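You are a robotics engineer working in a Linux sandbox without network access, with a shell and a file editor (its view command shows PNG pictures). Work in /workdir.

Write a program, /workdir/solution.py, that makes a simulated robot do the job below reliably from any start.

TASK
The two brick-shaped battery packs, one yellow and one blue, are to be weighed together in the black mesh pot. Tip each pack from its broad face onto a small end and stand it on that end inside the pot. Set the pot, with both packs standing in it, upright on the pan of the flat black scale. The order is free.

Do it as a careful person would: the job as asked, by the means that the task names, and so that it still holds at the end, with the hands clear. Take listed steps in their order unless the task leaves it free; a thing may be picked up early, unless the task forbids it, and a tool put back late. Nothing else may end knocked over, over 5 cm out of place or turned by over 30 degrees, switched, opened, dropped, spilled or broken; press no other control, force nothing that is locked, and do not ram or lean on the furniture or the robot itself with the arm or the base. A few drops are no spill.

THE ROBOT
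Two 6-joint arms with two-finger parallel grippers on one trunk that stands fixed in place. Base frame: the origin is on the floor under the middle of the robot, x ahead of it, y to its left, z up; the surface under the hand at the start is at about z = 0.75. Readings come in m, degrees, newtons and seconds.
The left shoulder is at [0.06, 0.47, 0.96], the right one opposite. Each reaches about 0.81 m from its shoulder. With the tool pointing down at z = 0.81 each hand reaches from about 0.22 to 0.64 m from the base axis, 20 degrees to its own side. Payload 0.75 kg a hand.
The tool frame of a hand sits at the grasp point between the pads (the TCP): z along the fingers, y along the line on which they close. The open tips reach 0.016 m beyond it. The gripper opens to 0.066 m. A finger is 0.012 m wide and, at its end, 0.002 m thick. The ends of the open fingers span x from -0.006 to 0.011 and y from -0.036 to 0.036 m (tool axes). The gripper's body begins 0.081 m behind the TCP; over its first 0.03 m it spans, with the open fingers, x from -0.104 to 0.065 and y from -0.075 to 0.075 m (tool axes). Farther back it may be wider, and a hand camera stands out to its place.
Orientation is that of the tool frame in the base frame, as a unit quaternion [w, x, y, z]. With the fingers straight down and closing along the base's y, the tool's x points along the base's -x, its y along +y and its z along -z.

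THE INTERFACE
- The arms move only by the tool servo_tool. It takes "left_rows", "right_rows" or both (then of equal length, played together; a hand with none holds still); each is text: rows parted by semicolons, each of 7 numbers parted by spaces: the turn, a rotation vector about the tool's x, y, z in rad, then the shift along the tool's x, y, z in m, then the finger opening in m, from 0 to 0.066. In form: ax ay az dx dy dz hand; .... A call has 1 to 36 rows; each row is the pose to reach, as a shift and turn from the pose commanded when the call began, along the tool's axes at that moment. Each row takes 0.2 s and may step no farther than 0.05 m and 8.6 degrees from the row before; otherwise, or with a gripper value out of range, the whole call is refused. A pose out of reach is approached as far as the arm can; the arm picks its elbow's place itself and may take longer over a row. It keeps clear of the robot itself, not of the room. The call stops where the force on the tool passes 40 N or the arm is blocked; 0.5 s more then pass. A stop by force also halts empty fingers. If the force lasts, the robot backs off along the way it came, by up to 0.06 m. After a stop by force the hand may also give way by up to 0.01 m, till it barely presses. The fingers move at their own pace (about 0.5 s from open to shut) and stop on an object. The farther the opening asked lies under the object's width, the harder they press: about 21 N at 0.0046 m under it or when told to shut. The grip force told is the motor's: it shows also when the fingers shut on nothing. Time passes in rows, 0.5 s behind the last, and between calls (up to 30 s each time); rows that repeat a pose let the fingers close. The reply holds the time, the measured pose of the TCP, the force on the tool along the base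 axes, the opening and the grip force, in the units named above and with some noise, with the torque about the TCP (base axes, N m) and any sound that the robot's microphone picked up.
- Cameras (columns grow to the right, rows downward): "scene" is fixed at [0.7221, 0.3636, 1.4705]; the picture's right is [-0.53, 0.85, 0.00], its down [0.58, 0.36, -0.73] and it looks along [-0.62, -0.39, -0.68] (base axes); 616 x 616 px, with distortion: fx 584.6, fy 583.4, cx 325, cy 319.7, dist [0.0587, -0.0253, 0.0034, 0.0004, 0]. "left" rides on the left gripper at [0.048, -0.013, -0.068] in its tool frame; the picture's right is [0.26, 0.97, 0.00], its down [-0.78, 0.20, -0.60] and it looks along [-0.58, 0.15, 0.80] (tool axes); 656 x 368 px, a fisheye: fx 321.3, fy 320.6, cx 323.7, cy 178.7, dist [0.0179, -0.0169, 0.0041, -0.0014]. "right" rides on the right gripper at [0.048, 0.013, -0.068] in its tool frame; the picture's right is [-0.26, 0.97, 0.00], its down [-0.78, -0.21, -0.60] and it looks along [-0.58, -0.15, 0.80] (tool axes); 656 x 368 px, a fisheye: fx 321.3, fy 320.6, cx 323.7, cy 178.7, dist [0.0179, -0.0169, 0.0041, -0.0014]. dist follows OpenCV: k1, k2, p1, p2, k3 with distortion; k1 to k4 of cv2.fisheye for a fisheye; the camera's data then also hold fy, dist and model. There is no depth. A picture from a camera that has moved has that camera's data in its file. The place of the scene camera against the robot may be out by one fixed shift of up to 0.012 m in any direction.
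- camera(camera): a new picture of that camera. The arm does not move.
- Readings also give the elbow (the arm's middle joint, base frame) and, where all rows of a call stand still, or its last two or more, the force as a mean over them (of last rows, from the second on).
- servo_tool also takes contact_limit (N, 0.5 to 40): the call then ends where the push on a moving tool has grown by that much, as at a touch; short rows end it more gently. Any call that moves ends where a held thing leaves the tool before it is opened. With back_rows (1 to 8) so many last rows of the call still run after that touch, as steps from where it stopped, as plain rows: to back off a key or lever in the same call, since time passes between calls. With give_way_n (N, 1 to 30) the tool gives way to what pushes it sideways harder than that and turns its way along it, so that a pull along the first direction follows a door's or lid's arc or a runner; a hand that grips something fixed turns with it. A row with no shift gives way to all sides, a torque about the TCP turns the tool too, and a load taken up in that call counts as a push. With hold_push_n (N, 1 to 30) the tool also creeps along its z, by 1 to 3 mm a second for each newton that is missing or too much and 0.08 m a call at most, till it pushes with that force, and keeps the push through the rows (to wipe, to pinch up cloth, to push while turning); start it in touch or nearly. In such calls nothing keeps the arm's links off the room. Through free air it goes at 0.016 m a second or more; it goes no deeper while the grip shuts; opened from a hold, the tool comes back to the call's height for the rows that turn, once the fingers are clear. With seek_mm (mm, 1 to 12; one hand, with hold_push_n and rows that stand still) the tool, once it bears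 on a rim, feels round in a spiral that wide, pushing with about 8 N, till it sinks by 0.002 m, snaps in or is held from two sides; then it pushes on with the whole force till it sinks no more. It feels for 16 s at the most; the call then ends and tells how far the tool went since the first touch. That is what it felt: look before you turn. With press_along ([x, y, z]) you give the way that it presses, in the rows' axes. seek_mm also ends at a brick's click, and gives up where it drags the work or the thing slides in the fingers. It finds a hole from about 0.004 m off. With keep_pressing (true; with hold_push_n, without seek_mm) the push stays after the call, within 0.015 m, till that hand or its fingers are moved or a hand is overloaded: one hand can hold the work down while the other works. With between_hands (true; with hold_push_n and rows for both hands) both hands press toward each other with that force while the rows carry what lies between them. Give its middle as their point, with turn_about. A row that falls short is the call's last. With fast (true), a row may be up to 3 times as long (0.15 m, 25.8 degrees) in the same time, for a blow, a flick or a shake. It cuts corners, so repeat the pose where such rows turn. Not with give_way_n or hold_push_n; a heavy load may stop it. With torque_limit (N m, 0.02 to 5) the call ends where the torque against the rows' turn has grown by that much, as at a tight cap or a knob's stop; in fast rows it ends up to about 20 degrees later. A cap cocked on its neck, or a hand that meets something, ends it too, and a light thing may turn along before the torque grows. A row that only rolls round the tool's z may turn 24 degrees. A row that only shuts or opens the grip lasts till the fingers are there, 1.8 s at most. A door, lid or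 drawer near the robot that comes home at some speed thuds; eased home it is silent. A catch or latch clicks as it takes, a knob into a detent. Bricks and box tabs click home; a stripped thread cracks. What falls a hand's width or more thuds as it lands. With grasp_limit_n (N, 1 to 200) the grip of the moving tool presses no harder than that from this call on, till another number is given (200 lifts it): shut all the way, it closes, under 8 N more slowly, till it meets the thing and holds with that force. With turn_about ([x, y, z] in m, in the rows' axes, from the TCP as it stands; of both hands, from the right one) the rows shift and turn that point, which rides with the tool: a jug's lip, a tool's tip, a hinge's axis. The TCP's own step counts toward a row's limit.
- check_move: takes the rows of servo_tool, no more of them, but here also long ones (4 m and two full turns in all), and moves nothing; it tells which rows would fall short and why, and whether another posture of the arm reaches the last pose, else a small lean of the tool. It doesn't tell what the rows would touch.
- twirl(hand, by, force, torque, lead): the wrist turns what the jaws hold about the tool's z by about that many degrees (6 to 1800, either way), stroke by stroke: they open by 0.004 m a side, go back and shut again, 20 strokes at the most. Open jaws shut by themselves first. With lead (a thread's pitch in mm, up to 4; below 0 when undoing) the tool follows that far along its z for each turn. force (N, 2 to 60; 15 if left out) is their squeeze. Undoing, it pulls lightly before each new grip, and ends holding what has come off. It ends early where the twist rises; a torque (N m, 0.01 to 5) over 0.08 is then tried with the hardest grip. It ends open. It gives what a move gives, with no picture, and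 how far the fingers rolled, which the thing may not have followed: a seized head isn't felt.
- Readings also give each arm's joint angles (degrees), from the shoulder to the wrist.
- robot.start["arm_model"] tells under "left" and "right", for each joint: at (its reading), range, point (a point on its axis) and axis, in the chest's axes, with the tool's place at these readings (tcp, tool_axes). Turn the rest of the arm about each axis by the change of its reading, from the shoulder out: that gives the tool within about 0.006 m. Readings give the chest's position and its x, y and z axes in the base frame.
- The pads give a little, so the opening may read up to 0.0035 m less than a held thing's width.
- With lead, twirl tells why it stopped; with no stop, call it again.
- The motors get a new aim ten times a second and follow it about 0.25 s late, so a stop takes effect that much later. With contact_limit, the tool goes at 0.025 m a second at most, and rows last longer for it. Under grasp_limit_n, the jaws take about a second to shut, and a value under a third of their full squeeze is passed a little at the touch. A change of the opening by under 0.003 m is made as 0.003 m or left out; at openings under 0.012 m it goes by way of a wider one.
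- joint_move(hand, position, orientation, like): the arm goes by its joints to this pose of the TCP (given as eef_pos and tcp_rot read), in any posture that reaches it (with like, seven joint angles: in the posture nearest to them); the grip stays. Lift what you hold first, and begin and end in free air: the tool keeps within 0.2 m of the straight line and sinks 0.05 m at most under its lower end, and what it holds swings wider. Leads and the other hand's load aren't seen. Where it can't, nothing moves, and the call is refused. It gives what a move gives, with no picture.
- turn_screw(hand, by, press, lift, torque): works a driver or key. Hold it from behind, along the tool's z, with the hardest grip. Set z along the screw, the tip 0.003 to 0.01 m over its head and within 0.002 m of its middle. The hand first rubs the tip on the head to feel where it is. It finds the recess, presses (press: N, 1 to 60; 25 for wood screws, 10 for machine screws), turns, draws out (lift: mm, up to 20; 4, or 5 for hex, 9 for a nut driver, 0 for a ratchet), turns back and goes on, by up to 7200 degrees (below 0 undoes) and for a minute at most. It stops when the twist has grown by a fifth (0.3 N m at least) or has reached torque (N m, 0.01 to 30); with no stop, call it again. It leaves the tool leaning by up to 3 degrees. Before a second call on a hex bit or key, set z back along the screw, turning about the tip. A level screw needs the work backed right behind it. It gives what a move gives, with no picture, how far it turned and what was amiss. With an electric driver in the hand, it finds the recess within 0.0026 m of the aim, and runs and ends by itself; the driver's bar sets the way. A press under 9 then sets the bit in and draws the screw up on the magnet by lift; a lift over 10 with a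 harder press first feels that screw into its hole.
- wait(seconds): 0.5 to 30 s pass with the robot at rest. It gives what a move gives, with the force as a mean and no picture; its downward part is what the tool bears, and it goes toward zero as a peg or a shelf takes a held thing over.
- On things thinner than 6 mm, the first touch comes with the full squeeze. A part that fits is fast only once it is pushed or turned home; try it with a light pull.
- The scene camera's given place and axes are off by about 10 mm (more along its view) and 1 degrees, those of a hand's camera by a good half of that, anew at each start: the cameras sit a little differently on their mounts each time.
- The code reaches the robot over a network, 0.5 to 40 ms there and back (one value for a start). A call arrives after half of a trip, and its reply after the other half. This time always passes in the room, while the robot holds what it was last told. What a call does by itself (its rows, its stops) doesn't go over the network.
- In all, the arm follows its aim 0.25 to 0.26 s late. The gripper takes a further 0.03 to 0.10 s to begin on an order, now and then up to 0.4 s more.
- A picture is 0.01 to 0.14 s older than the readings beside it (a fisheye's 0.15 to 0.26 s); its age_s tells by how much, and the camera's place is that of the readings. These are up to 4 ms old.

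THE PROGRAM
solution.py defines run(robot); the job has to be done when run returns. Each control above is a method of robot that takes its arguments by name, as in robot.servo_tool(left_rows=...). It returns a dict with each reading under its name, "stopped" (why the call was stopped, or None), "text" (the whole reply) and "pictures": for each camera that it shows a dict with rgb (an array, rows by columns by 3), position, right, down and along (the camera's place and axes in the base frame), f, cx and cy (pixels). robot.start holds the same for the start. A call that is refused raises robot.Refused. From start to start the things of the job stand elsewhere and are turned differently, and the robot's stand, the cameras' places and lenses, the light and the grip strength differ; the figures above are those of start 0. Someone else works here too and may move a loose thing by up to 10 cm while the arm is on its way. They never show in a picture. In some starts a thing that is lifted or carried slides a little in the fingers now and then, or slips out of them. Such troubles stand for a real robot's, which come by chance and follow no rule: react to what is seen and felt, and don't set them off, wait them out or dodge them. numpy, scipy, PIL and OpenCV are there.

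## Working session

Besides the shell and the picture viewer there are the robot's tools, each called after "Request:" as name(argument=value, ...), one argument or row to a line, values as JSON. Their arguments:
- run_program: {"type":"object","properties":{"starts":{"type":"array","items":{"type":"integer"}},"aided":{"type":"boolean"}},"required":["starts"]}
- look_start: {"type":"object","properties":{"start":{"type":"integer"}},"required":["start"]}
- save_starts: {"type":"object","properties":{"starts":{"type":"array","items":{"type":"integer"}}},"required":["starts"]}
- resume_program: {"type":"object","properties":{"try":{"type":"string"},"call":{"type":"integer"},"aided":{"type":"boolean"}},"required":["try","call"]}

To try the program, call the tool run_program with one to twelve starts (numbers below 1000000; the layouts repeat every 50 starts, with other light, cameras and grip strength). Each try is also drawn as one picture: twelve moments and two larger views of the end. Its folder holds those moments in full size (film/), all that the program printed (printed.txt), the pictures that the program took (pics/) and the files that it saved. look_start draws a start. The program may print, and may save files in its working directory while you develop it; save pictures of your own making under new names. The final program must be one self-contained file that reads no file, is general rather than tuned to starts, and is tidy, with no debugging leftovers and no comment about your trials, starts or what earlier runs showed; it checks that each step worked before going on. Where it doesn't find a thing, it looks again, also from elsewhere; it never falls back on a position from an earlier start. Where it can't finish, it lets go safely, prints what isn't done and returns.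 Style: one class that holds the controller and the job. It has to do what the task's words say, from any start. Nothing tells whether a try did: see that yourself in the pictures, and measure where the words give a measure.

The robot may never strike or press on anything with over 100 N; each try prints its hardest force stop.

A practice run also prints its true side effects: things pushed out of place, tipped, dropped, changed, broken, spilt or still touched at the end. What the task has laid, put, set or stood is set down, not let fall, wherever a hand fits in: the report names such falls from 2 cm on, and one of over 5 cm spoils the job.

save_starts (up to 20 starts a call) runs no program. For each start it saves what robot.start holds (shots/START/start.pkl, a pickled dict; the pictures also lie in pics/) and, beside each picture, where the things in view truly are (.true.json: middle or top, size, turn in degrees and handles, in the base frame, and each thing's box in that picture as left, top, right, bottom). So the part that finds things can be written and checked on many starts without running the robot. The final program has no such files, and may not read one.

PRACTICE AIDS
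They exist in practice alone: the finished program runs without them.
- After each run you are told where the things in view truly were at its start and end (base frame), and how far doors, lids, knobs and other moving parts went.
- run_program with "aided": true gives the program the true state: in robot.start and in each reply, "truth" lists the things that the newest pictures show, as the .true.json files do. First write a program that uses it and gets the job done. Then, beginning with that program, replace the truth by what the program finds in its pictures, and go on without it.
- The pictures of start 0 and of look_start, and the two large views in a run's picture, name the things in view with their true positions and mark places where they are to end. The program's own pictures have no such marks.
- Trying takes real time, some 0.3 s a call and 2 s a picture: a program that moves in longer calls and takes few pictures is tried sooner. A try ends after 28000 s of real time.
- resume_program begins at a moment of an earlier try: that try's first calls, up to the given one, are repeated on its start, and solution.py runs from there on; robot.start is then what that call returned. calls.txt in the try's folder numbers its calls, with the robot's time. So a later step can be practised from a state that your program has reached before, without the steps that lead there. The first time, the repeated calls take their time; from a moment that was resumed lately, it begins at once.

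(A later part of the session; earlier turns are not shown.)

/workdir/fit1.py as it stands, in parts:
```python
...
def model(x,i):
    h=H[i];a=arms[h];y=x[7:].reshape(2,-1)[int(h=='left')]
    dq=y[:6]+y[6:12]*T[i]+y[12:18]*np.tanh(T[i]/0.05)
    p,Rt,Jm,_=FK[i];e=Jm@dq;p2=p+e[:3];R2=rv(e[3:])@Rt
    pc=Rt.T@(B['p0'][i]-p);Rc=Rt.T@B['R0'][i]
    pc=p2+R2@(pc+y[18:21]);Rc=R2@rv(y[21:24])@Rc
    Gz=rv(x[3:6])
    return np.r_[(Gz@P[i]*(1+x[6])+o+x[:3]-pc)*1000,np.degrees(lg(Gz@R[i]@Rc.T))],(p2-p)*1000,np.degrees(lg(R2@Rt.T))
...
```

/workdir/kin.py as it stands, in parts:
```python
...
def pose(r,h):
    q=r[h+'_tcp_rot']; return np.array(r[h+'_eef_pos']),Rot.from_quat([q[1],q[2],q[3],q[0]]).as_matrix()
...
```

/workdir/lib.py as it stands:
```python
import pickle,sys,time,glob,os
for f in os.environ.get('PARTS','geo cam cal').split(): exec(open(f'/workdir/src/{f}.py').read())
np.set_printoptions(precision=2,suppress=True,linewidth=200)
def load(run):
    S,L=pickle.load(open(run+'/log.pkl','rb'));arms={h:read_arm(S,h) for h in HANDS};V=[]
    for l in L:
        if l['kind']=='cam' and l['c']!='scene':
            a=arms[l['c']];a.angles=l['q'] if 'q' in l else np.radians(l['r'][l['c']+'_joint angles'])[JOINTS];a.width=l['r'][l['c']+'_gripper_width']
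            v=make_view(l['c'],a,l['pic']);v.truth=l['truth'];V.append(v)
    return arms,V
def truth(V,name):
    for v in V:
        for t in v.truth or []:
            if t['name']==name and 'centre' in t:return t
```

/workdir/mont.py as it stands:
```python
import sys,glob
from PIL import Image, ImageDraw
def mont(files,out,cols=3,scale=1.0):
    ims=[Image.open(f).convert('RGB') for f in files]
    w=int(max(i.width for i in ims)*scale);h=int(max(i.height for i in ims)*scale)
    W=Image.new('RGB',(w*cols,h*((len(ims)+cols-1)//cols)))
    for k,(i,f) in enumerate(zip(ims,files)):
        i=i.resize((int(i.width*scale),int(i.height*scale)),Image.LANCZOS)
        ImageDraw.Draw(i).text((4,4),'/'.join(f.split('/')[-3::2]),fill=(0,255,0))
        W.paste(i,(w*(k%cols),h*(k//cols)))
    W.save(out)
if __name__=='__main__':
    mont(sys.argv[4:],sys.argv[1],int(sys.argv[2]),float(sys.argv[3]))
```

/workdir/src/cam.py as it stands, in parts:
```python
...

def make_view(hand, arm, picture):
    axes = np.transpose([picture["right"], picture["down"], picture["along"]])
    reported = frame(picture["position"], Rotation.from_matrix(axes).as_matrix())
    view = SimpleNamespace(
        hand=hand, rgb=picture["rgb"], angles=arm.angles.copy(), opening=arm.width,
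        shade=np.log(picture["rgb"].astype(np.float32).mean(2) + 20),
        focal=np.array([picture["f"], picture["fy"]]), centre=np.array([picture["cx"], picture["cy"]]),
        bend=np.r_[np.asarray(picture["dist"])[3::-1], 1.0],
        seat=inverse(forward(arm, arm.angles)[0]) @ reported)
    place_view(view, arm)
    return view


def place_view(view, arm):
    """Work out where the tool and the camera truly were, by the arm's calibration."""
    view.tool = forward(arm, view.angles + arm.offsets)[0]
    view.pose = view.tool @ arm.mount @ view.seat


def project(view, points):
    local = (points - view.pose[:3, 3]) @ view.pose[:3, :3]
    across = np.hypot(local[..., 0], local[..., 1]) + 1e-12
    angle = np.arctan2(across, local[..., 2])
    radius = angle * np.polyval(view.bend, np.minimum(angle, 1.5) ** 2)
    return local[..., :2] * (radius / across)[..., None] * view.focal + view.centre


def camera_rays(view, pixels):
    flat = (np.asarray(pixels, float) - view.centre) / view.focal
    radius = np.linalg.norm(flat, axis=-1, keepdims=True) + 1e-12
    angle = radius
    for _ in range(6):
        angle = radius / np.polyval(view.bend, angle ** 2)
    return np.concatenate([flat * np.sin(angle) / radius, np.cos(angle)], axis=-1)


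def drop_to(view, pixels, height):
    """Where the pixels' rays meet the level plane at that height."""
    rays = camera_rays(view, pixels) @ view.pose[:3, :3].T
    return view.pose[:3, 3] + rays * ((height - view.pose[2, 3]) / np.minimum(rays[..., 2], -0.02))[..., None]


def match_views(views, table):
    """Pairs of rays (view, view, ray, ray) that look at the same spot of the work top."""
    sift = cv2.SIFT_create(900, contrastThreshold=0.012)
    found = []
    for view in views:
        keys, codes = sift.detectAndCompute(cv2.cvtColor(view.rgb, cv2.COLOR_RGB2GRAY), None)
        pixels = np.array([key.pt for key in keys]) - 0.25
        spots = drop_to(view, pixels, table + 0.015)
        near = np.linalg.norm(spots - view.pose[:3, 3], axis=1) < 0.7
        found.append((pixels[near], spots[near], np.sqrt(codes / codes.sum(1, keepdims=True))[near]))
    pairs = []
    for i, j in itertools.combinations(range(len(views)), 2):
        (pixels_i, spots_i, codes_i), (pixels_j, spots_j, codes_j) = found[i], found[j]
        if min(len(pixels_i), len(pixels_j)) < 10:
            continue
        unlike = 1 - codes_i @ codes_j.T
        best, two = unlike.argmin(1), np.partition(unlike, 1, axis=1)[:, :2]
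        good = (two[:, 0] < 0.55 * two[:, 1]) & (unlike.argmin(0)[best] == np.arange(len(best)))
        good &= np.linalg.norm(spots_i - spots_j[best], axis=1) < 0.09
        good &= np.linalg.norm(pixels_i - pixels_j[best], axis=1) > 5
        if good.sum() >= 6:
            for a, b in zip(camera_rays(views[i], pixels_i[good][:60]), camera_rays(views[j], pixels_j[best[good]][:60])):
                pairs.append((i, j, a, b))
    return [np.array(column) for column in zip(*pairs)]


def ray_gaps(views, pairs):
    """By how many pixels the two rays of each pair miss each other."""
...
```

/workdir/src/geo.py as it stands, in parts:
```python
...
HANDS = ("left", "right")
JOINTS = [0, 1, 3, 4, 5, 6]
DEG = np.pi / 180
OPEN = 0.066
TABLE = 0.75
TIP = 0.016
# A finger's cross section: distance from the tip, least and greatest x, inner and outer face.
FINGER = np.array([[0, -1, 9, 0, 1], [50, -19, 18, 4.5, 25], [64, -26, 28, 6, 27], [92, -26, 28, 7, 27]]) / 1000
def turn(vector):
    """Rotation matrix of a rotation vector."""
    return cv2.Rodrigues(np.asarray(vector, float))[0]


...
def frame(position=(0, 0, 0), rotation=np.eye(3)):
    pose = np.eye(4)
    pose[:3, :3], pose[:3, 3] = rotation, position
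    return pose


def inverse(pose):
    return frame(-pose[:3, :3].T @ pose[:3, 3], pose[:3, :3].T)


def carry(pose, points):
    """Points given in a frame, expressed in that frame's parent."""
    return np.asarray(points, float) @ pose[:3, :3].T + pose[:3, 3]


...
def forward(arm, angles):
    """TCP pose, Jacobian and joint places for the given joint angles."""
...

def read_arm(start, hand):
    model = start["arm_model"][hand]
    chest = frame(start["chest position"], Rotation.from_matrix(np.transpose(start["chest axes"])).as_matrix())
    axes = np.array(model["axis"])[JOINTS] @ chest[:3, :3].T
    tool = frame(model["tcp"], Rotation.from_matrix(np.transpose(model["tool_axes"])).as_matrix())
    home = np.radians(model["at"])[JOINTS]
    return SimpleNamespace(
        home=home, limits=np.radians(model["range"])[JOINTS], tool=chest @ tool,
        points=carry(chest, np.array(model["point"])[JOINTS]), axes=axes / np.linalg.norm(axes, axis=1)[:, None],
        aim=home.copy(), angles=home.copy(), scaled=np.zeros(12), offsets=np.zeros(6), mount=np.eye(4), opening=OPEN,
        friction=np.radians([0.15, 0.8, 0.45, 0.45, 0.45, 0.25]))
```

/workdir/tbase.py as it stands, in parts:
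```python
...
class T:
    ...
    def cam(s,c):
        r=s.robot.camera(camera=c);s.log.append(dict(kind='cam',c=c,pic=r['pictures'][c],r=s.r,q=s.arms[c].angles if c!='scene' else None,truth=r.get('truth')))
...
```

View /workdir/m.png

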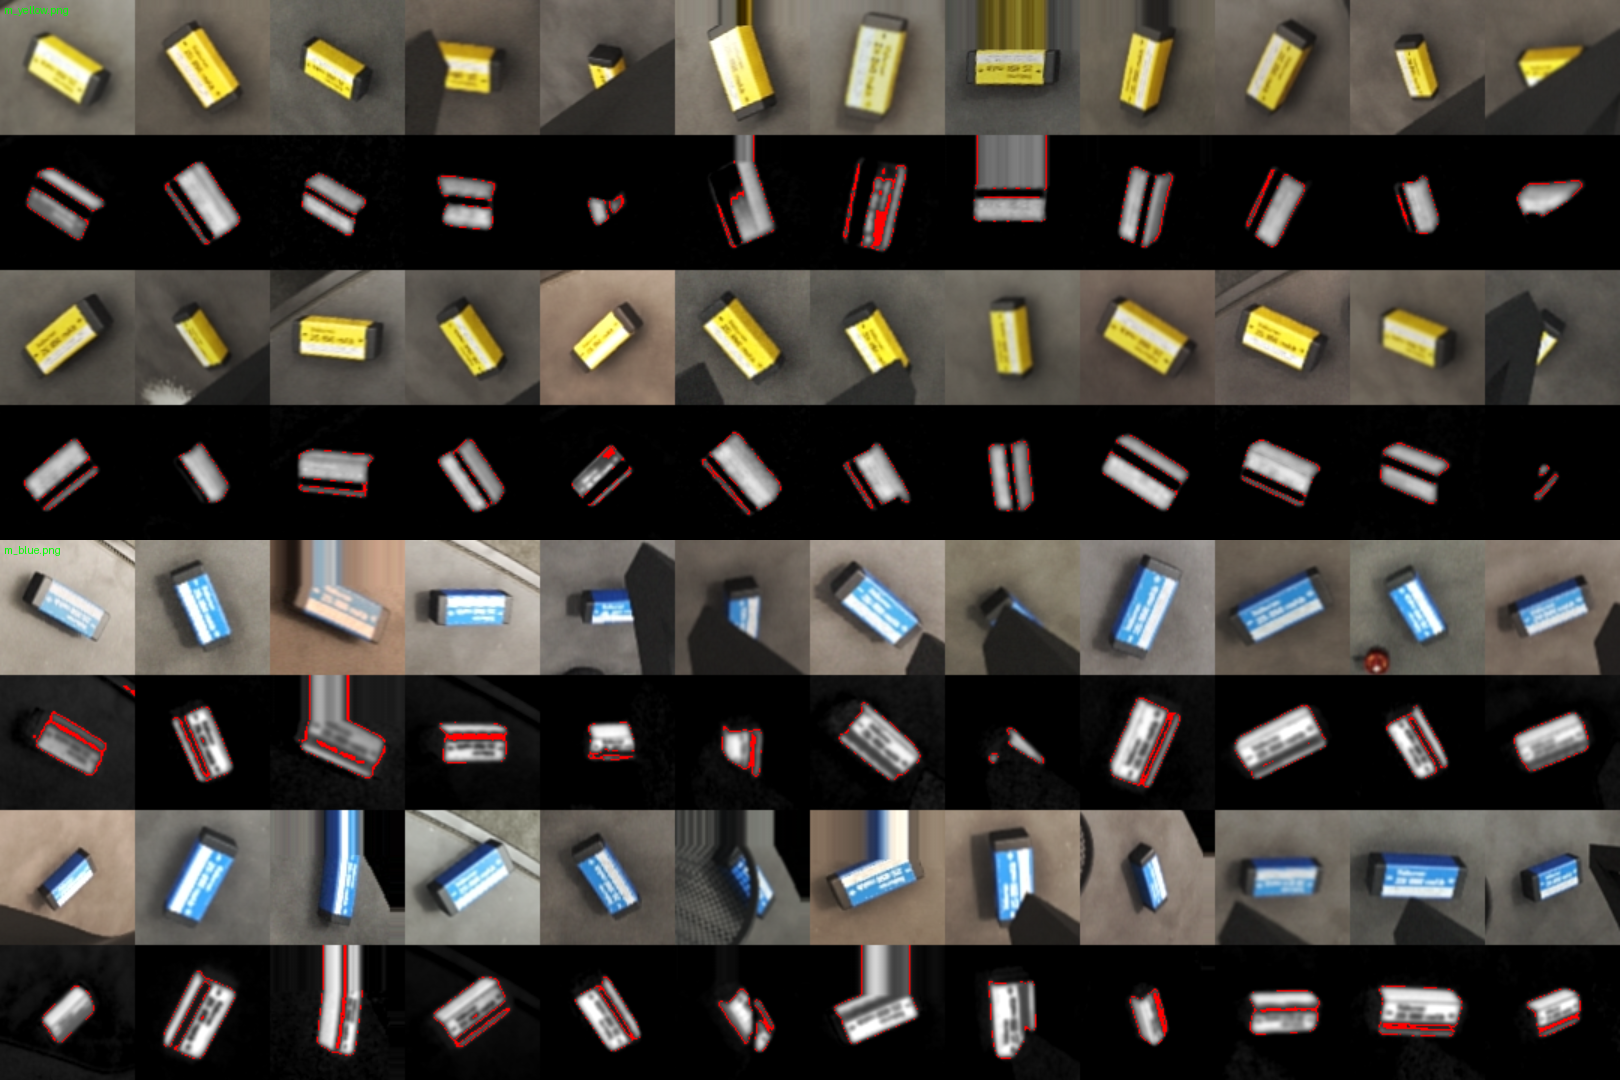

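```bash
cd /workdir; cat > src/cal.py <<'E'


# ---------------------------------------------------------------- fitting outlines to edges

def sample(image, pixels):
    flat = pixels.reshape(len(pixels), -1, 2).astype(np.float32)
    values = cv2.remap(image, flat, None, cv2.INTER_LINEAR, borderValue=0)
    return values.reshape(pixels.shape[:-1] + image.shape[2:])


def strokes(corners, count=1):
    """A chain of straight lines, each cut into short strokes of three points."""
    corners = np.asarray(corners, float)
    along = np.linspace(0.1, 0.9, 3 * count).reshape(count, 3, 1)
    return np.concatenate([a + (b - a) * along for a, b in zip(corners, corners[1:])])


def ring(radius, height, count=24):
    angles = np.linspace(0, 2 * np.pi, 3 * count, endpoint=False).reshape(count, 3)
    return np.stack([radius * np.cos(angles), radius * np.sin(angles), np.full_like(angles, height)], -1)


def level_poses(places):
    """Poses from rows of x, y, z and the turn about the vertical."""
    poses = np.tile(np.eye(4), (len(places), 1, 1))
    poses[:, :3, 3] = places[:, :3]
    if places.shape[1] > 3:
        poses[:, :3, :3] = Rotation.from_rotvec(places[:, 3:4] * UP).as_matrix()
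    return poses


def edge_steps(view, layer, poses, outline, blur):
    """For each pose and stroke: how much the layer steps up across it, and whether it is in sight."""
    local = inverse(view.pose) @ poses
    points = outline.reshape(-1, 3) @ local[:, :3, :3].transpose(0, 2, 1) + local[:, None, :3, 3]
    pixels = to_pixels(view, points.astype(np.float32)).reshape(len(poses), -1, 3, 2)
    width = blur * view.focal[0] / np.linalg.norm(local[0, :3, 3] + outline.mean((0, 1)) @ local[0, :3, :3].T)
    width = 0.8 * 2.0 ** np.clip(np.round(np.log2(width / 0.8)), 0, 4)
    if (layer, width) not in view.slopes:
        smooth = cv2.GaussianBlur(view.layers[layer], (0, 0), width) * (0.31 * np.hypot(width, 1))
        view.slopes[layer, width] = cv2.merge([cv2.Sobel(smooth, -1, 1, 0), cv2.Sobel(smooth, -1, 0, 1)])
    slope = sample(view.slopes[layer, width], pixels).mean(2)
    along = pixels[:, :, 2] - pixels[:, :, 0]
    step = (slope[..., 0] * along[..., 1] - slope[..., 1] * along[..., 0]) / (np.hypot(*along.T).T + 1e-6)
    return step, sample(view.clear, pixels).min(2)


def edge_score(views, poses, outline, blur):
    """The share of an outline that lies on edges, whichever side of them is the brighter."""
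    total = weight = 0
    for view in views:
        step, seen = edge_steps(view, "shade", poses, outline, blur)
        total = total + (seen * (np.abs(step) / (np.abs(step) + 0.1) - 0.3)).mean(1)
        weight = weight + seen.mean(1)
    return total / max(np.median(weight), 0.6) + 0.3


def climb(score, guess, spread, count=160):
    """Seek the parameters with the best score, in ever narrower clouds of trials and ever sharper pictures."""
    random = np.random.default_rng(0)
    trials = guess + np.array(spread) * random.uniform(-1, 1, (4 * count, len(guess)))
    coarse = max(spread[:3]) / 5
    for stage in range(9):
        blur = max(coarse * 0.6 ** stage, 0.0003)
        best = trials[np.argsort(-score(trials, blur))[:count // 10]]
        scatter = (best - best.mean(0)) / np.sqrt(len(best))
        trials = best[:4].mean(0) + random.normal(size=(count, len(best))) @ scatter * 1.1
        trials += random.normal(size=trials.shape) * spread * 0.1 * 0.6 ** stage
    found = best[:8].mean(0)
    return found, score(found[None], blur)[0]


# ---------------------------------------------------------------- calibration

def finger_sections(opening):
    """The corners of both fingers, level by level from the tips, in the tool frame."""
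    levels = [np.interp(np.linspace(0, 0.092, 24), FINGER[:, 0], column) for column in FINGER.T]
    return np.array([[[(x, side * (opening / 2 + y), TIP - back) for x in (low, high) for y in (inner, outer)]
                      for back, low, high, inner, outer in zip(*levels)] for side in (-1, 1)])


def clear_mask(view):
    """1 where the picture shows the room, 0 where the fingers or the lens's edge hide it."""
    mask = np.zeros(view.rgb.shape[:2], np.uint8)
    cv2.circle(mask, np.int32(view.centre).tolist(), 335, 1, -1)
    for finger in project(view, carry(view.tool, finger_sections(view.opening))):
        for level in range(len(finger) - 1):
            cv2.fillConvexPoly(mask, cv2.convexHull(np.int32(finger[level:level + 2].reshape(-1, 2))), 0)
    return cv2.erode(mask, np.ones((9, 9), np.uint8), borderValue=0).astype(np.float32)


def find_fingertips(views):
    """The pixels of one hand's fingertip corners, from pictures in which only the room changes."""
    view = copy(views[0])
    shade = np.percentile([other.layers["shade"] for other in views], 70, axis=0).astype(np.float32)
    view.layers, view.slopes, view.clear = {"shade": shade}, {}, np.ones_like(shade)
    fingers = finger_sections(view.opening)
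    outline = np.concatenate([strokes([finger[4, 0], finger[0, 0], finger[0, 2], finger[4, 3]][::side], 3)
                              for finger, side in zip(fingers, (1, -1))])

    def score(shifts, blur):
        return np.abs(edge_steps(view, "shade", view.tool @ level_poses(shifts), outline, blur)[0].mean(1))

    shift, contrast = climb(score, np.zeros(3), [0.02] * 3, 400)
    return project(view, carry(view.tool, fingers[:, 0] + shift)), contrast


def calibrate(arms, views, pairs, fingertips, scales):
    """Fit each arm's joint offsets and camera mount, so that all pictures tell the same."""
    spread = np.r_[np.radians([1, 1, 1, 3, 1.5, 4]), [0.008] * 3, [0.5 * DEG] * 3]
    first = {hand: next(view for view in views if view.hand == hand) for hand in HANDS}

    def apply(scaled):
        for hand, values in zip(HANDS, scaled.reshape(2, -1)):
            arm = arms[hand]
            arm.scaled, values = values.copy(), values * spread
            arm.offsets, arm.mount = values[:6], arm.seat @ frame(values[6:9], turn(values[9:]))
        for view in views:
            place_view(view, arms[view.hand])

    def misses(scaled, weight):
        apply(scaled)
        tips = [project(first[hand], carry(first[hand].tool, finger_sections(first[hand].opening)[:, 0])) - pixels
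                for hand, pixels in fingertips.items()]
        return np.r_[ray_gaps(views, pairs) * weight, np.ravel(tips), scaled]

    scaled = np.concatenate([arms[hand].scaled for hand in HANDS])
    for scale in scales:
        apply(scaled)
        weight = 0.5 / scale / (1 + (0.5 * ray_gaps(views, pairs) / scale) ** 2)
        scaled = least_squares(misses, scaled, args=(weight,), max_nfev=3).x
    apply(scaled)
    return (np.abs(ray_gaps(views, pairs)) < 1.5).sum()
E
python - <<'E'
s=open('/workdir/src/geo.py').read()
s=s.replace("OPEN = 0.066\n","UP = np.array([0.0, 0.0, 1.0])\nOPEN = 0.066\n")
s=s.replace("mount=np.eye(4), opening=OPEN,","seat=seat, mount=seat, opening=OPEN, width=OPEN,")
s=s.replace("""    home = np.radians(model["at"])[JOINTS]
""","""    home = np.radians(model["at"])[JOINTS]
    seat = inverse(chest @ tool) @ camera_pose(start["pictures"][hand])
""")
s=s.replace('''def read_arm(''','''def camera_pose(picture):
    axes = np.transpose([picture["right"], picture["down"], picture["along"]])
    return frame(picture["position"], Rotation.from_matrix(axes).as_matrix())


def read_arm(''')
open('/workdir/src/geo.py','w').write(s)
s=open('/workdir/src/cam.py').read()
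a=s.index('def make_view');b=s.index('def camera_rays')
s=s[:a]+'''def make_view(hand, arm, picture):
    view = SimpleNamespace(
        hand=hand, rgb=picture["rgb"], angles=arm.angles.copy(), opening=arm.width,
        layers=colour_layers(picture["rgb"]), slopes={},
        focal=np.float32([picture["f"], picture["fy"]]), centre=np.float32([picture["cx"], picture["cy"]]),
        bend=np.float32([*picture["dist"][3::-1], 1.0]),
        slack=inverse(forward(arm, arm.angles)[0]) @ camera_pose(picture) @ inverse(arm.seat))
    place_view(view, arm)
    view.clear = clear_mask(view)
    return view


def colour_layers(rgb):
    """Brightness, and how yellow and how blue each pixel is against the picture's overall cast."""
    rgb = rgb.astype(np.float32)
    cast = np.median(rgb[::8, ::8].reshape(-1, 3), axis=0) + 5
    red, green, blue = cv2.split(cv2.GaussianBlur(rgb, (0, 0), 0.6) * (cast.mean() / cast))
    level = np.maximum(np.maximum(red, green), blue) + 40
    tints = {"yellow": np.minimum(np.minimum(red, green) - blue, 2 * (green - blue) - 1.1 * (red - blue)),
             "blue": np.minimum(blue - red, 3 * (blue - green))}
    layers = {colour: np.clip(tint / level - 0.04, 0, 0.4) for colour, tint in tints.items()}
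    return dict(layers, shade=np.log(rgb.mean(2) + 20))


def place_view(view, arm):
    """Work out where the tool and the camera truly were, by the arm's calibration."""
    view.tool = forward(arm, view.angles + arm.offsets)[0] @ view.slack
    view.pose = view.tool @ arm.mount


def to_pixels(view, local):
    across = np.hypot(local[..., 0], local[..., 1]) + 1e-12
    angle = np.arctan2(across, local[..., 2])
    radius = angle * np.polyval(view.bend, np.minimum(angle, 1.5) ** 2)
    return local[..., :2] * (radius / across)[..., None] * view.focal + view.centre


def project(view, points):
    return to_pixels(view, (points - view.pose[:3, 3]) @ view.pose[:3, :3])


'''+s[b:]
s=s.replace("def match_views(views, table):","def match_views(views):").replace("table + 0.015","TABLE + 0.015")
open('/workdir/src/cam.py','w').write(s)
E
cat > c2.py <<'E'
from lib import *
def cal(run):
    arms,V=load(run)
    if '/008' in run:V=[v for k,v in enumerate(V) if k%4>1]
    if '/005' in run:V=V[:58]
    t=time.time()
    F={h:find_fingertips([v for v in V if v.hand==h]) for h in HANDS};t1=time.time();pairs=match_views(V)
    n=calibrate(arms,V,pairs,{h:F[h][0] for h in HANDS},(20,8,3,1.5,1,.7))
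    print(run,len(pairs[0]),n,np.median(abs(ray_gaps(V,pairs))),[F[h][1] for h in HANDS],t1-t,time.time()-t1)
    for h in HANDS:print(h,arms[h].offsets/DEG,arms[h].scaled[6:9]*8)
    for v in V:v.clear=clear_mask(v)
    pickle.dump((arms,V),open(run+'/cal.pkl','wb'))
    ims=[]
    for h in HANDS:
        vs=[v for v in V if v.hand==h];im=np.uint8(np.clip(np.percentile([v.rgb for v in vs],70,axis=0)*1.5,0,255));v=vs[0];im=cv2.resize(im,None,fx=2,fy=2)
        for u in project(v,carry(v.tool,finger_sections(v.opening)[:,:5])).reshape(-1,2):cv2.circle(im,(int(u[0]*2+1),int(u[1]*2+1)),1,(255,0,0),-1)
        ims.append(im[80:420,280:1030])
    cv2.imwrite(run+'/tips.png',np.hstack(ims)[...,::-1])
for run in sys.argv[1:]:cal(run)
E
python c2.py runs/005_start0 runs/006_start1 runs/008_start3 runs/008_start8;  python mont.py m.png 1 1 runs/005_start0/tips.png runs/006_start1/tips.png runs/008*/tips.png
```

```text
runs/005_start0 12965 10518 0.5394613754725338 [np.float64(0.9545867579363208), np.float64(0.754522979311513)] 0.31283998489379883 11.065942287445068
left [-1.28 -0.06  0.38  3.12 -0.65  4.02] [-3.25  0.65 13.89]
right [-1.39  0.06 -0.04  4.2  -0.49 -6.78] [  4.43   1.98 -11.61]
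runs/006_start1 1971 1629 0.43157799259776963 [np.float64(0.8251328480450708), np.float64(0.6830318982260901)] 0.1533670425415039 3.4362823963165283
left [-0.39  0.46 -0.46  0.39  1.26 -1.21] [  0.58   2.25 -13.21]
right [ 0.49 -0.11 -0.2  -1.92  1.8   3.34] [-2.8   0.51 12.59]
runs/008_start3 1682 1454 0.27004489216946764 [np.float64(0.8401606832203592), np.float64(0.6913831830653404)] 0.15078425407409668 3.440854787826538
left [ 0.73  0.04  0.18 -2.3   0.95  3.35] [  1.87   2.38 -14.45]
right [-0.4  -0.34  0.58  0.14  0.89  2.59] [4.58 6.2  1.  ]
runs/008_start8 2195 1893 0.24634806419838157 [np.float64(0.7779581908393968), np.float64(0.7123377616729335)] 0.16075468063354492 3.2407495975494385
left [-0.73  0.08  0.27  0.59  0.48 -0.14] [ 2.13 -4.44 12.49]
right [ 1.1  -0.3  -0.4  -2.84  1.51  0.3 ] [-0.13  6.82 -3.23]
```

View /workdir/m.png

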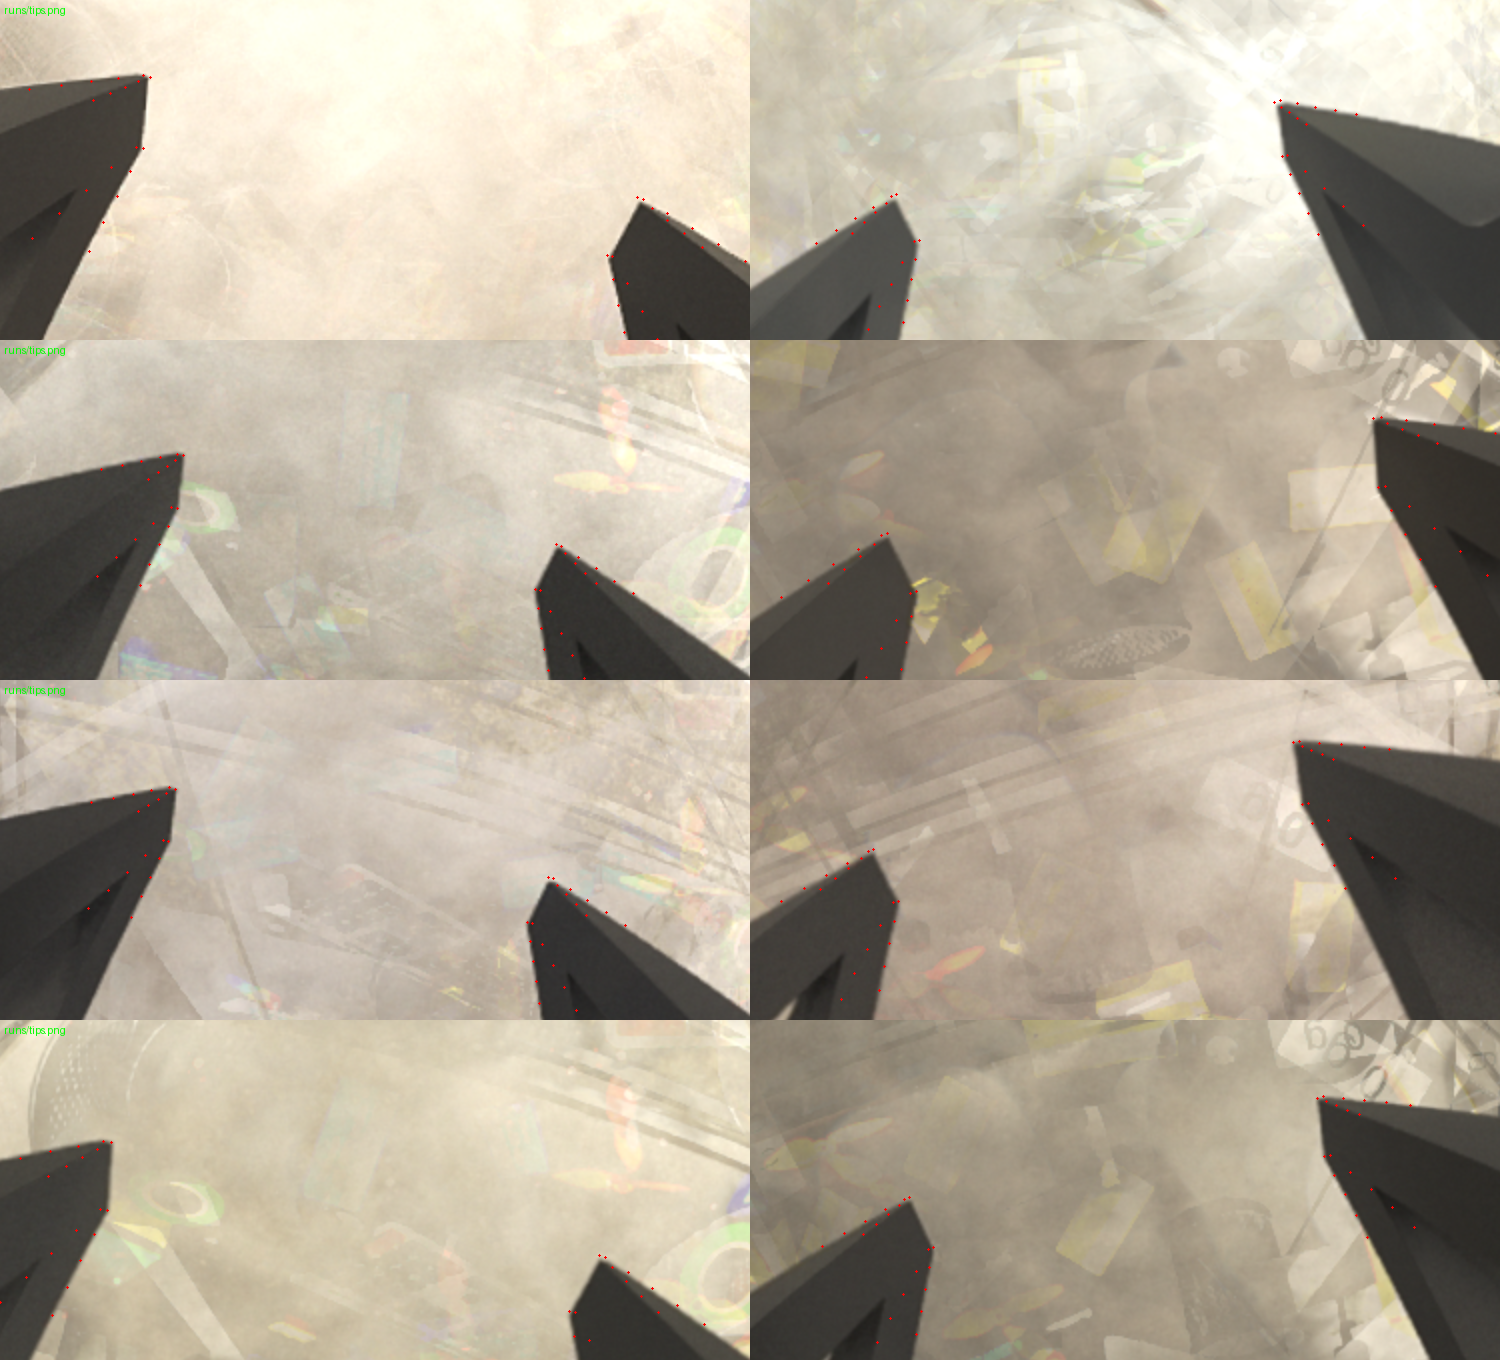

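```bash
cd /workdir; cat > p3.py <<'E'
from lib import *
ims=[]
for run in sys.argv[1:]:
    arms,V=pickle.load(open(run+'/cal.pkl','rb'))
    c=truth(V,'parts scale')['centre']
    g=np.stack(np.meshgrid(np.arange(-.13,.13,.0004),np.arange(-.1,.1,.0004),indexing='ij'),-1)+c[:2]
    P=np.concatenate([g,g[...,:1]*0+float(os.environ['Z'].split()[len(ims)])],-1);S=[]
    for v in V:
        if np.linalg.norm(v.pose[:3,3]-c)>.36:continue
        px=project(v,P);o=sample(v.rgb,px).astype('f4');o[sample(v.clear,px)<.9]=np.nan;S.append(o)
    o=np.nan_to_num(np.nanmedian(S,0));o=np.uint8((o/255)**.6*255);o[::25,::5]=(255,0,0);o[::5,::25]=(255,0,0);o[325]=o[:,250]=(0,255,0);ims.append(o)
cv2.imwrite('m.png',np.hstack(ims)[...,::-1])
E
Z=".768 .772 .768" python p3.py runs/008_start3 runs/008_start8 runs/005_start0 2>/dev/null
```

```text
(no output)
```

View /workdir/m.png

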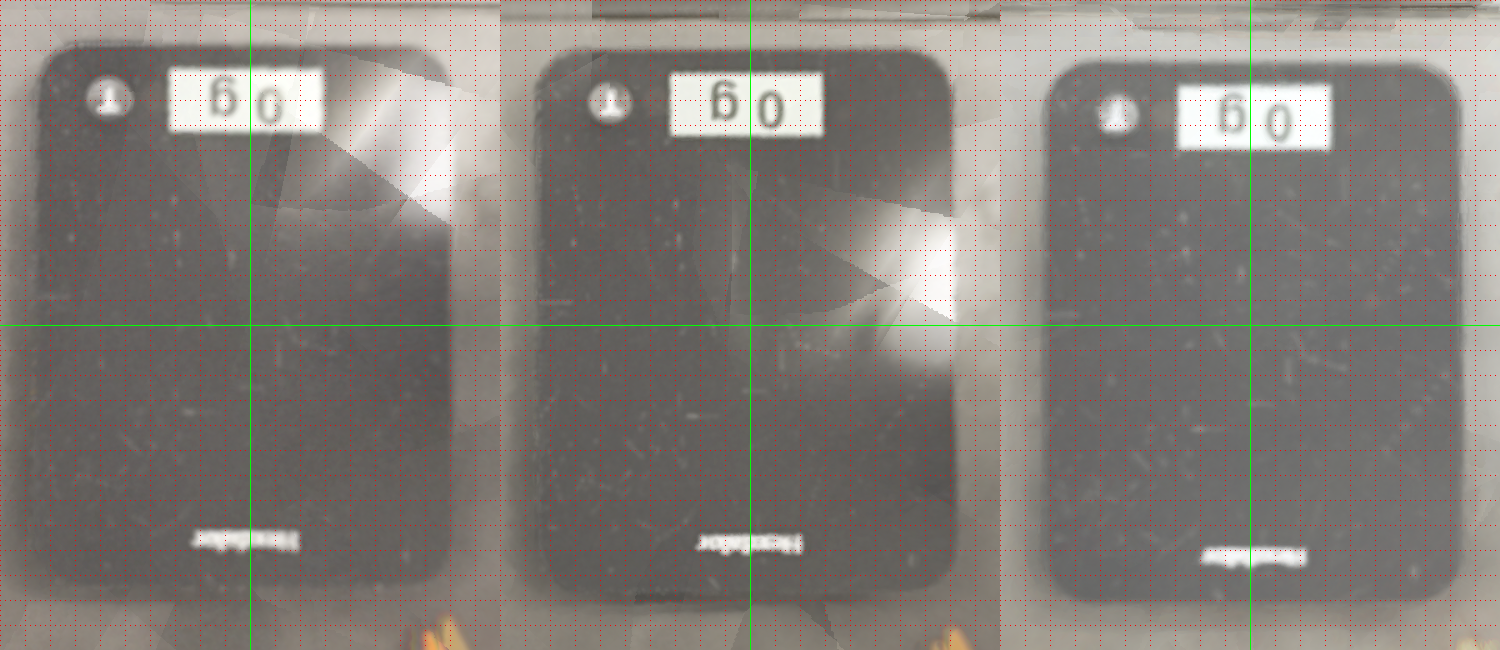

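```bash
cd /workdir; cat > src/find.py <<'E'


# ---------------------------------------------------------------- finding the things

def floor_plan(height, cell):
    """A grid of points over the part of the work top within the arms' reach."""
    x, y = np.meshgrid(np.arange(0.13, 0.68, cell), np.arange(-0.62, 0.62, cell))
    return np.stack([x, y, np.full_like(x, height)], -1).astype(np.float32)


def level_edges(views, plan):
    """The edges that the pictures agree on at one height, as vectors of twice their direction."""
    total, weight = 0, 0.5
    for view in views:
        local = (plan - np.float32(view.pose[:3, 3])) @ np.float32(view.pose[:3, :3])
        pixels = to_pixels(view, local)
        steep = (view.pose[2, 3] - plan[0, 0, 2]) / np.linalg.norm(local, axis=-1)
        seen = cv2.erode(sample(view.clear, pixels), np.ones((5, 5))) * np.clip(3 * steep - 1, 0, 1)
        shade = cv2.GaussianBlur(sample(view.layers["shade"], pixels), (0, 0), 0.8)
        slope = (cv2.Sobel(shade, -1, 1, 0) + 1j * cv2.Sobel(shade, -1, 0, 1)) ** 2
        total, weight = total + seen * slope / (np.abs(slope) + 0.04), weight + seen
    return (total / weight).astype(np.complex64)


def outline_votes(edges, outline, cell):
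    """How well an outline fits the edges, for each cell that its middle may lie in."""
    half = int(np.abs(outline[..., :2]).max() / cell) + 2
    kernel = np.zeros((2 * half + 1, 2 * half + 1), np.complex64)
    along = (outline[:, 2, :2] - outline[:, 0, :2]) @ [1, 1j]
    columns, rows = np.int32(np.round(outline[..., :2] / cell) + half).T
    np.add.at(kernel, (rows, columns), -(along / np.abs(along)) ** 2 / rows.size)
    return sum(cv2.filter2D(part(edges).copy(), -1, part(kernel).copy(), borderType=cv2.BORDER_CONSTANT)
               for part in (np.real, np.imag))


def best_views(views, spot, radius, count):
    """The pictures that show a spot best: near, from above and uncovered."""
    def merit(view):
        away = view.pose[:3, 3] - spot
        seen = sample(view.clear, project(view, spot + ring(radius, 0.0, 4))).mean()
        return seen * max(away[2], 0) ** 0.5 / np.linalg.norm(away) ** 1.5
    return [view for view in sorted(views, key=merit, reverse=True)[:count] if merit(view) > 0]


def find_scale(views):
    """The pose of the middle of the scale's top, with x pointing away from the display."""
    box = np.array([[1, 1, 0], [-1, 1, 0], [-1, -1, 0], [1, -1, 0], [1, 1, 0]])
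    outline = np.concatenate([strokes(box * [0.108, 0.084, 0], 5), ring(0.009, 0.0, 4) + [-0.086, -0.055, 0],
                              strokes(box * [0.0127, 0.031, 0] + [-0.0855, 0, 0], 4)])
    plan = floor_plan(TABLE + SCALE[2], 0.003)
    edges, trials = level_edges(views, plan), []
    for heading in np.arange(0, 360, 3) * DEG:
        votes = outline_votes(edges, outline @ turn(UP * heading).T, 0.003)
        trials.append((votes.max(), *plan.reshape(-1, 3)[votes.argmax()], heading))
    guess = np.array(max(trials)[1:])
    views = best_views(views, guess[:3], 0.07, 6)
    place, fit = climb(lambda places, blur: edge_score(views, level_poses(places), outline, blur),
                       guess, [0.008, 0.008, 0.008, 0.05])
    return SimpleNamespace(pose=level_poses(place[None])[0], fit=fit)


def find_pot(views, floors):
    """The pose of the middle of the upright pot's foot, which stands at one of these heights."""
    rim = np.concatenate([ring(radius, POT_HEIGHT - 0.002) for radius in (0.0372, 0.0404)])
    foot = np.concatenate([ring(radius, 0.003) for radius in (0.0372, 0.0404)])
    found = []
    for floor in floors:
        votes = [outline_votes(level_edges(views, floor_plan(floor + part[0, 0, 2], 0.002)), part, 0.002)
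                 for part in (rim, foot)]
        votes = np.prod([np.maximum(cv2.dilate(part, np.ones((3, 3))), 0) for part in votes], axis=0)
        guess = floor_plan(floor, 0.002).reshape(-1, 3)[cv2.blur(votes, (3, 3)).argmax()].astype(float)
        near = best_views(views, guess + UP * POT_HEIGHT, 0.04, 4)
        if near:
            place, fit = climb(lambda places, blur: edge_score(near, level_poses(places), np.r_[rim, foot], blur),
                               guess, [0.005, 0.005, 0.006])
            found.append(SimpleNamespace(pose=level_poses(place[None])[0], fit=fit, votes=votes.max()))
    return max(found, key=lambda pot: pot.fit, default=None)


def sleeve_outline():
    """Strokes round the four coloured faces of a pack, with each one's own face and the face beyond it."""
    outline, own, beyond = [], [], []
    for face in range(4):
        (y0, z0), (y1, z1) = np.roll([(1, -1), (1, 1), (-1, 1), (-1, -1)], -face, axis=0)[:2]
        corners = np.array([(1, y0, z0), (-1, y0, z0), (-1, y1, z1), (1, y1, z1), (1, y0, z0)]) * SLEEVE / 2
        outline.append(strokes(corners, 2))
        own += [face] * 8
        beyond += np.repeat([(face - 1) % 4, 4, (face + 1) % 4, 4], 2).tolist()
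    return np.concatenate(outline), np.array(own), np.array(beyond)


def pack_score(views, colour, poses, blur):
    """The share of the sleeve's visible border at which its colour ends, for each pose of the pack."""
    outline, own, beyond = sleeve_outline()
    total = weight = 0
    for view in views:
        eye = np.einsum("nji,nj->ni", poses[:, :3, :3], view.pose[:3, 3] - poses[:, :3, 3])
        facing = np.c_[eye[:, 1:], -eye[:, 1:], 0 * eye[:, 0]] - np.r_[SLEEVE[1:], SLEEVE[1:], 1] / 2
        facing = np.clip(facing / np.linalg.norm(eye, axis=1, keepdims=True), 0, 1)
        shown = np.minimum(facing[:, own] * 4, 1) * np.where(beyond == 4, facing[:, own], 1) * (facing[:, beyond] == 0)
        tint, seen = edge_steps(view, colour, poses, outline, blur)
        shade = np.abs(edge_steps(view, "shade", poses, outline, blur)[0])
        match = 0.7 * tint / (np.abs(tint) + 0.08) + 0.3 * shade / (shade + 0.2)
        total = total + (shown * seen * (match - 0.3)).sum(1) / shown.sum(1).clip(1)
        weight = weight + (shown * seen).sum(1) / shown.sum(1).clip(1)
    return total / max(np.median(weight), 0.6) + 0.3


def colour_spots(views, colour):
    """Middles of the largest patches of a colour over the work top, as (picture, pixel)."""
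    spots = []
    for view in views:
        mask = np.uint8((view.layers[colour] > 0.1) & (view.clear > 0))
        _, _, stats, middles = cv2.connectedComponentsWithStats(cv2.dilate(mask, np.ones((7, 7))))
        for area, pixel in zip(stats[1:, 4], middles[1:]):
            spot = drop_to(view, pixel, TABLE + 0.02)
            away = np.linalg.norm(spot - view.pose[:3, 3])
            size = area * (away / view.focal[0]) ** 2
            if 0.15 < spot[0] < 0.66 and abs(spot[1]) < 0.62 and 0.0004 < size < 0.006 and away < 0.45:
                spots.append((min(size, 0.0018) / away, view, pixel, spot))
    chosen = []
    for _, view, pixel, spot in sorted(spots, key=lambda entry: -entry[0]):
        if all(np.linalg.norm(spot - other) > 0.04 for _, _, other in chosen):
            chosen.append((view, pixel, spot))
    return [(view, pixel) for view, pixel, _ in chosen[:3]]


def find_pack(views, colour):
    """The pose of a pack that rests on any of its faces."""
    found = []
    for view, pixel in colour_spots(views, colour):
        near = [view] + [other for other in best_views(views, drop_to(view, pixel, TABLE + 0.02), 0.025, 3)
                         if other is not view][:2]
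        for axis, rest in enumerate(RESTS):
            def score(places, blur):
                return pack_score(near, colour, level_poses(places) @ rest, blur)

            guess = np.r_[drop_to(view, pixel, TABLE + PACK[axis] / 2), 0.0]
            place, _ = climb(score, guess, [0.012, 0.012, 0.002, np.pi / 2], 100)
            place, fit = climb(score, place, [0.003, 0.003, 0.005, 0.15], 100)
            found.append(SimpleNamespace(pose=level_poses(place[None])[0] @ rest, fit=fit, upright=axis))
    return max(found, key=lambda pack: pack.fit, default=None), found
E
python - <<'E'
s=open('/workdir/src/geo.py').read()
s=s.replace("TIP = 0.016\n","""SCALE = np.array([0.22, 0.17, 0.018])
POT_RADIUS, POT_HEIGHT = 0.04, 0.098
PACK = np.array([0.07, 0.026, 0.02])
SLEEVE = np.array([0.055, 0.0255, 0.0195])
# How a pack is turned when its length, its width or its thickness is upright.
RESTS = [np.eye(4)[order] for order in ([1, 2, 0, 3], [2, 0, 1, 3], [0, 1, 2, 3])]
TIP = 0.016
""")
open('/workdir/src/geo.py','w').write(s)
s=open('/workdir/lib.py').read().replace("'geo cam cal'","'geo cam cal find'")
s+='''
def draw(v,pose,outline,col=(255,0,0),zoom=2,size=200):
    u=project(v,carry(pose,outline)).reshape(-1,2);c=(u.min(0)+u.max(0))/2;zoom=min(4,size*.8/np.ptp(u,axis=0).max());M=np.array([[zoom,0,size/2-c[0]*zoom],[0,zoom,size/2-c[1]*zoom]])
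    im=cv2.warpAffine(np.uint8((v.rgb/255)**.7*255),M,(size,size),flags=cv2.INTER_CUBIC)
    for p in u:cv2.circle(im,np.int32(np.round(M@[*p,1])).tolist(),1,col,-1)
    return im
def grid(ims,cols,out='m.png'):
    ims=ims+[ims[0]*0]*(-len(ims)%cols);cv2.imwrite(out,np.vstack([np.hstack(ims[k:k+cols]) for k in range(0,len(ims),cols)])[...,::-1])
'''
open('/workdir/lib.py','w').write(s)
E
cat > p4.py <<'E'
from lib import *
ims=[]
for run in sys.argv[1:]:
    arms,V=pickle.load(open(run+'/cal.pkl','rb'));V=V[:30];print(run)
    t=time.time();s=find_scale(V);print(' scale',(s.pose[:3,3]-truth(V,'parts scale')['centre']-[0,0,.009])*1000,np.degrees(np.arctan2(s.pose[1,0],s.pose[0,0])),s.fit,time.time()-t)
    t=time.time();p=find_pot(V,[.75]);print(' pot',(p.pose[:3,3]-truth(V,'pen pot')['centre']+[0,0,.049])*1000,p.fit,p.votes,time.time()-t)
    for v in best_views(V,p.pose[:3,3]+UP*.098,.04,2):ims.append(draw(v,p.pose,np.r_[ring(.0372,.096,8),ring(.0404,.096,8),ring(.0372,.003,8),ring(.0404,.003,8)],size=260))
    for c in('yellow','blue'):
        t=time.time();p,al=find_pack(V,c);T=truth(V,c+' battery pack');print(' ',c,(p.pose[:3,3]-T['centre'])*1000,round((np.degrees(np.arctan2(p.pose[1,0],p.pose[0,0]))-T['yaw']+90)%180-90,1),p.upright,np.array([a.fit for a in al]),time.time()-t)
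        for v in best_views(V,p.pose[:3,3],.025,2):ims.append(draw(v,p.pose,sleeve_outline()[0],size=260))
grid(ims,6)
E
python p4.py runs/005_start0 runs/006_start1 runs/008_start3 runs/008_start8
```

```text
runs/005_start0
 scale [ 2.29  1.25 -0.07] -0.17293847823191794 0.7611558340352785 1.5331752300262451
 pot [ 1.11  4.   -2.96] 0.7843997229210755 0.33660847 1.123368263244629
  yellow [ 2.21  0.4  -1.06] -1.1 2 [0.35 0.44 0.58] 0.5479886531829834
  blue [ 6.4   0.55 -5.44] 1.8 1 [0.09 0.15 0.15 0.37 0.6  0.52 0.31 0.3  0.34] 1.5843284130096436
runs/006_start1
 scale [-3.96 -3.23  4.8 ] -0.8505367562303702 0.7614964613936692 1.4253730773925781
 pot [-1.52  2.08 -0.28] 0.6429245911797359 0.34955904 0.9350934028625488
  yellow [-5.62 -2.53  4.5 ] -0.7 2 [0.46 0.59 0.73 0.12 0.15 0.16 0.2  0.32 0.28] 1.4860966205596924
  blue [-2.14  0.85  1.06] 0.8 2 [0.48 0.67 0.69 0.26 0.29 0.33 0.36 0.35 0.38] 1.3808043003082275
runs/008_start3
 scale [-4.47 -2.4  -0.67] -0.35412895730118954 0.69657741807861 1.32142972946167
 pot [-4.38  3.48  3.22] 0.6387841854064862 0.3700935 0.9017305374145508
  yellow [-6.02 -1.99  1.85] -0.8 2 [0.28 0.62 0.66] 0.48935461044311523
  blue [-4.15  1.56 -1.07] -2.1 2 [0.45 0.64 0.73 0.21 0.15 0.17 0.31 0.28 0.32] 1.4377269744873047
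runs/008_start8
 scale [-2.34 -1.12  4.19] 0.04518281012295356 0.7730770092515755 1.4979884624481201
 pot [0.42 1.28 0.34] 0.664704484335374 0.3915199 0.9481573104858398
  yellow [-2.11 -1.1   5.66] 0.2 2 [0.54 0.64 0.73] 0.5366964340209961
  blue [-2.4   2.72 -0.72] 1.0 2 [0.43 0.62 0.72 0.29 0.31 0.34 0.27 0.25 0.22] 1.4305775165557861
```

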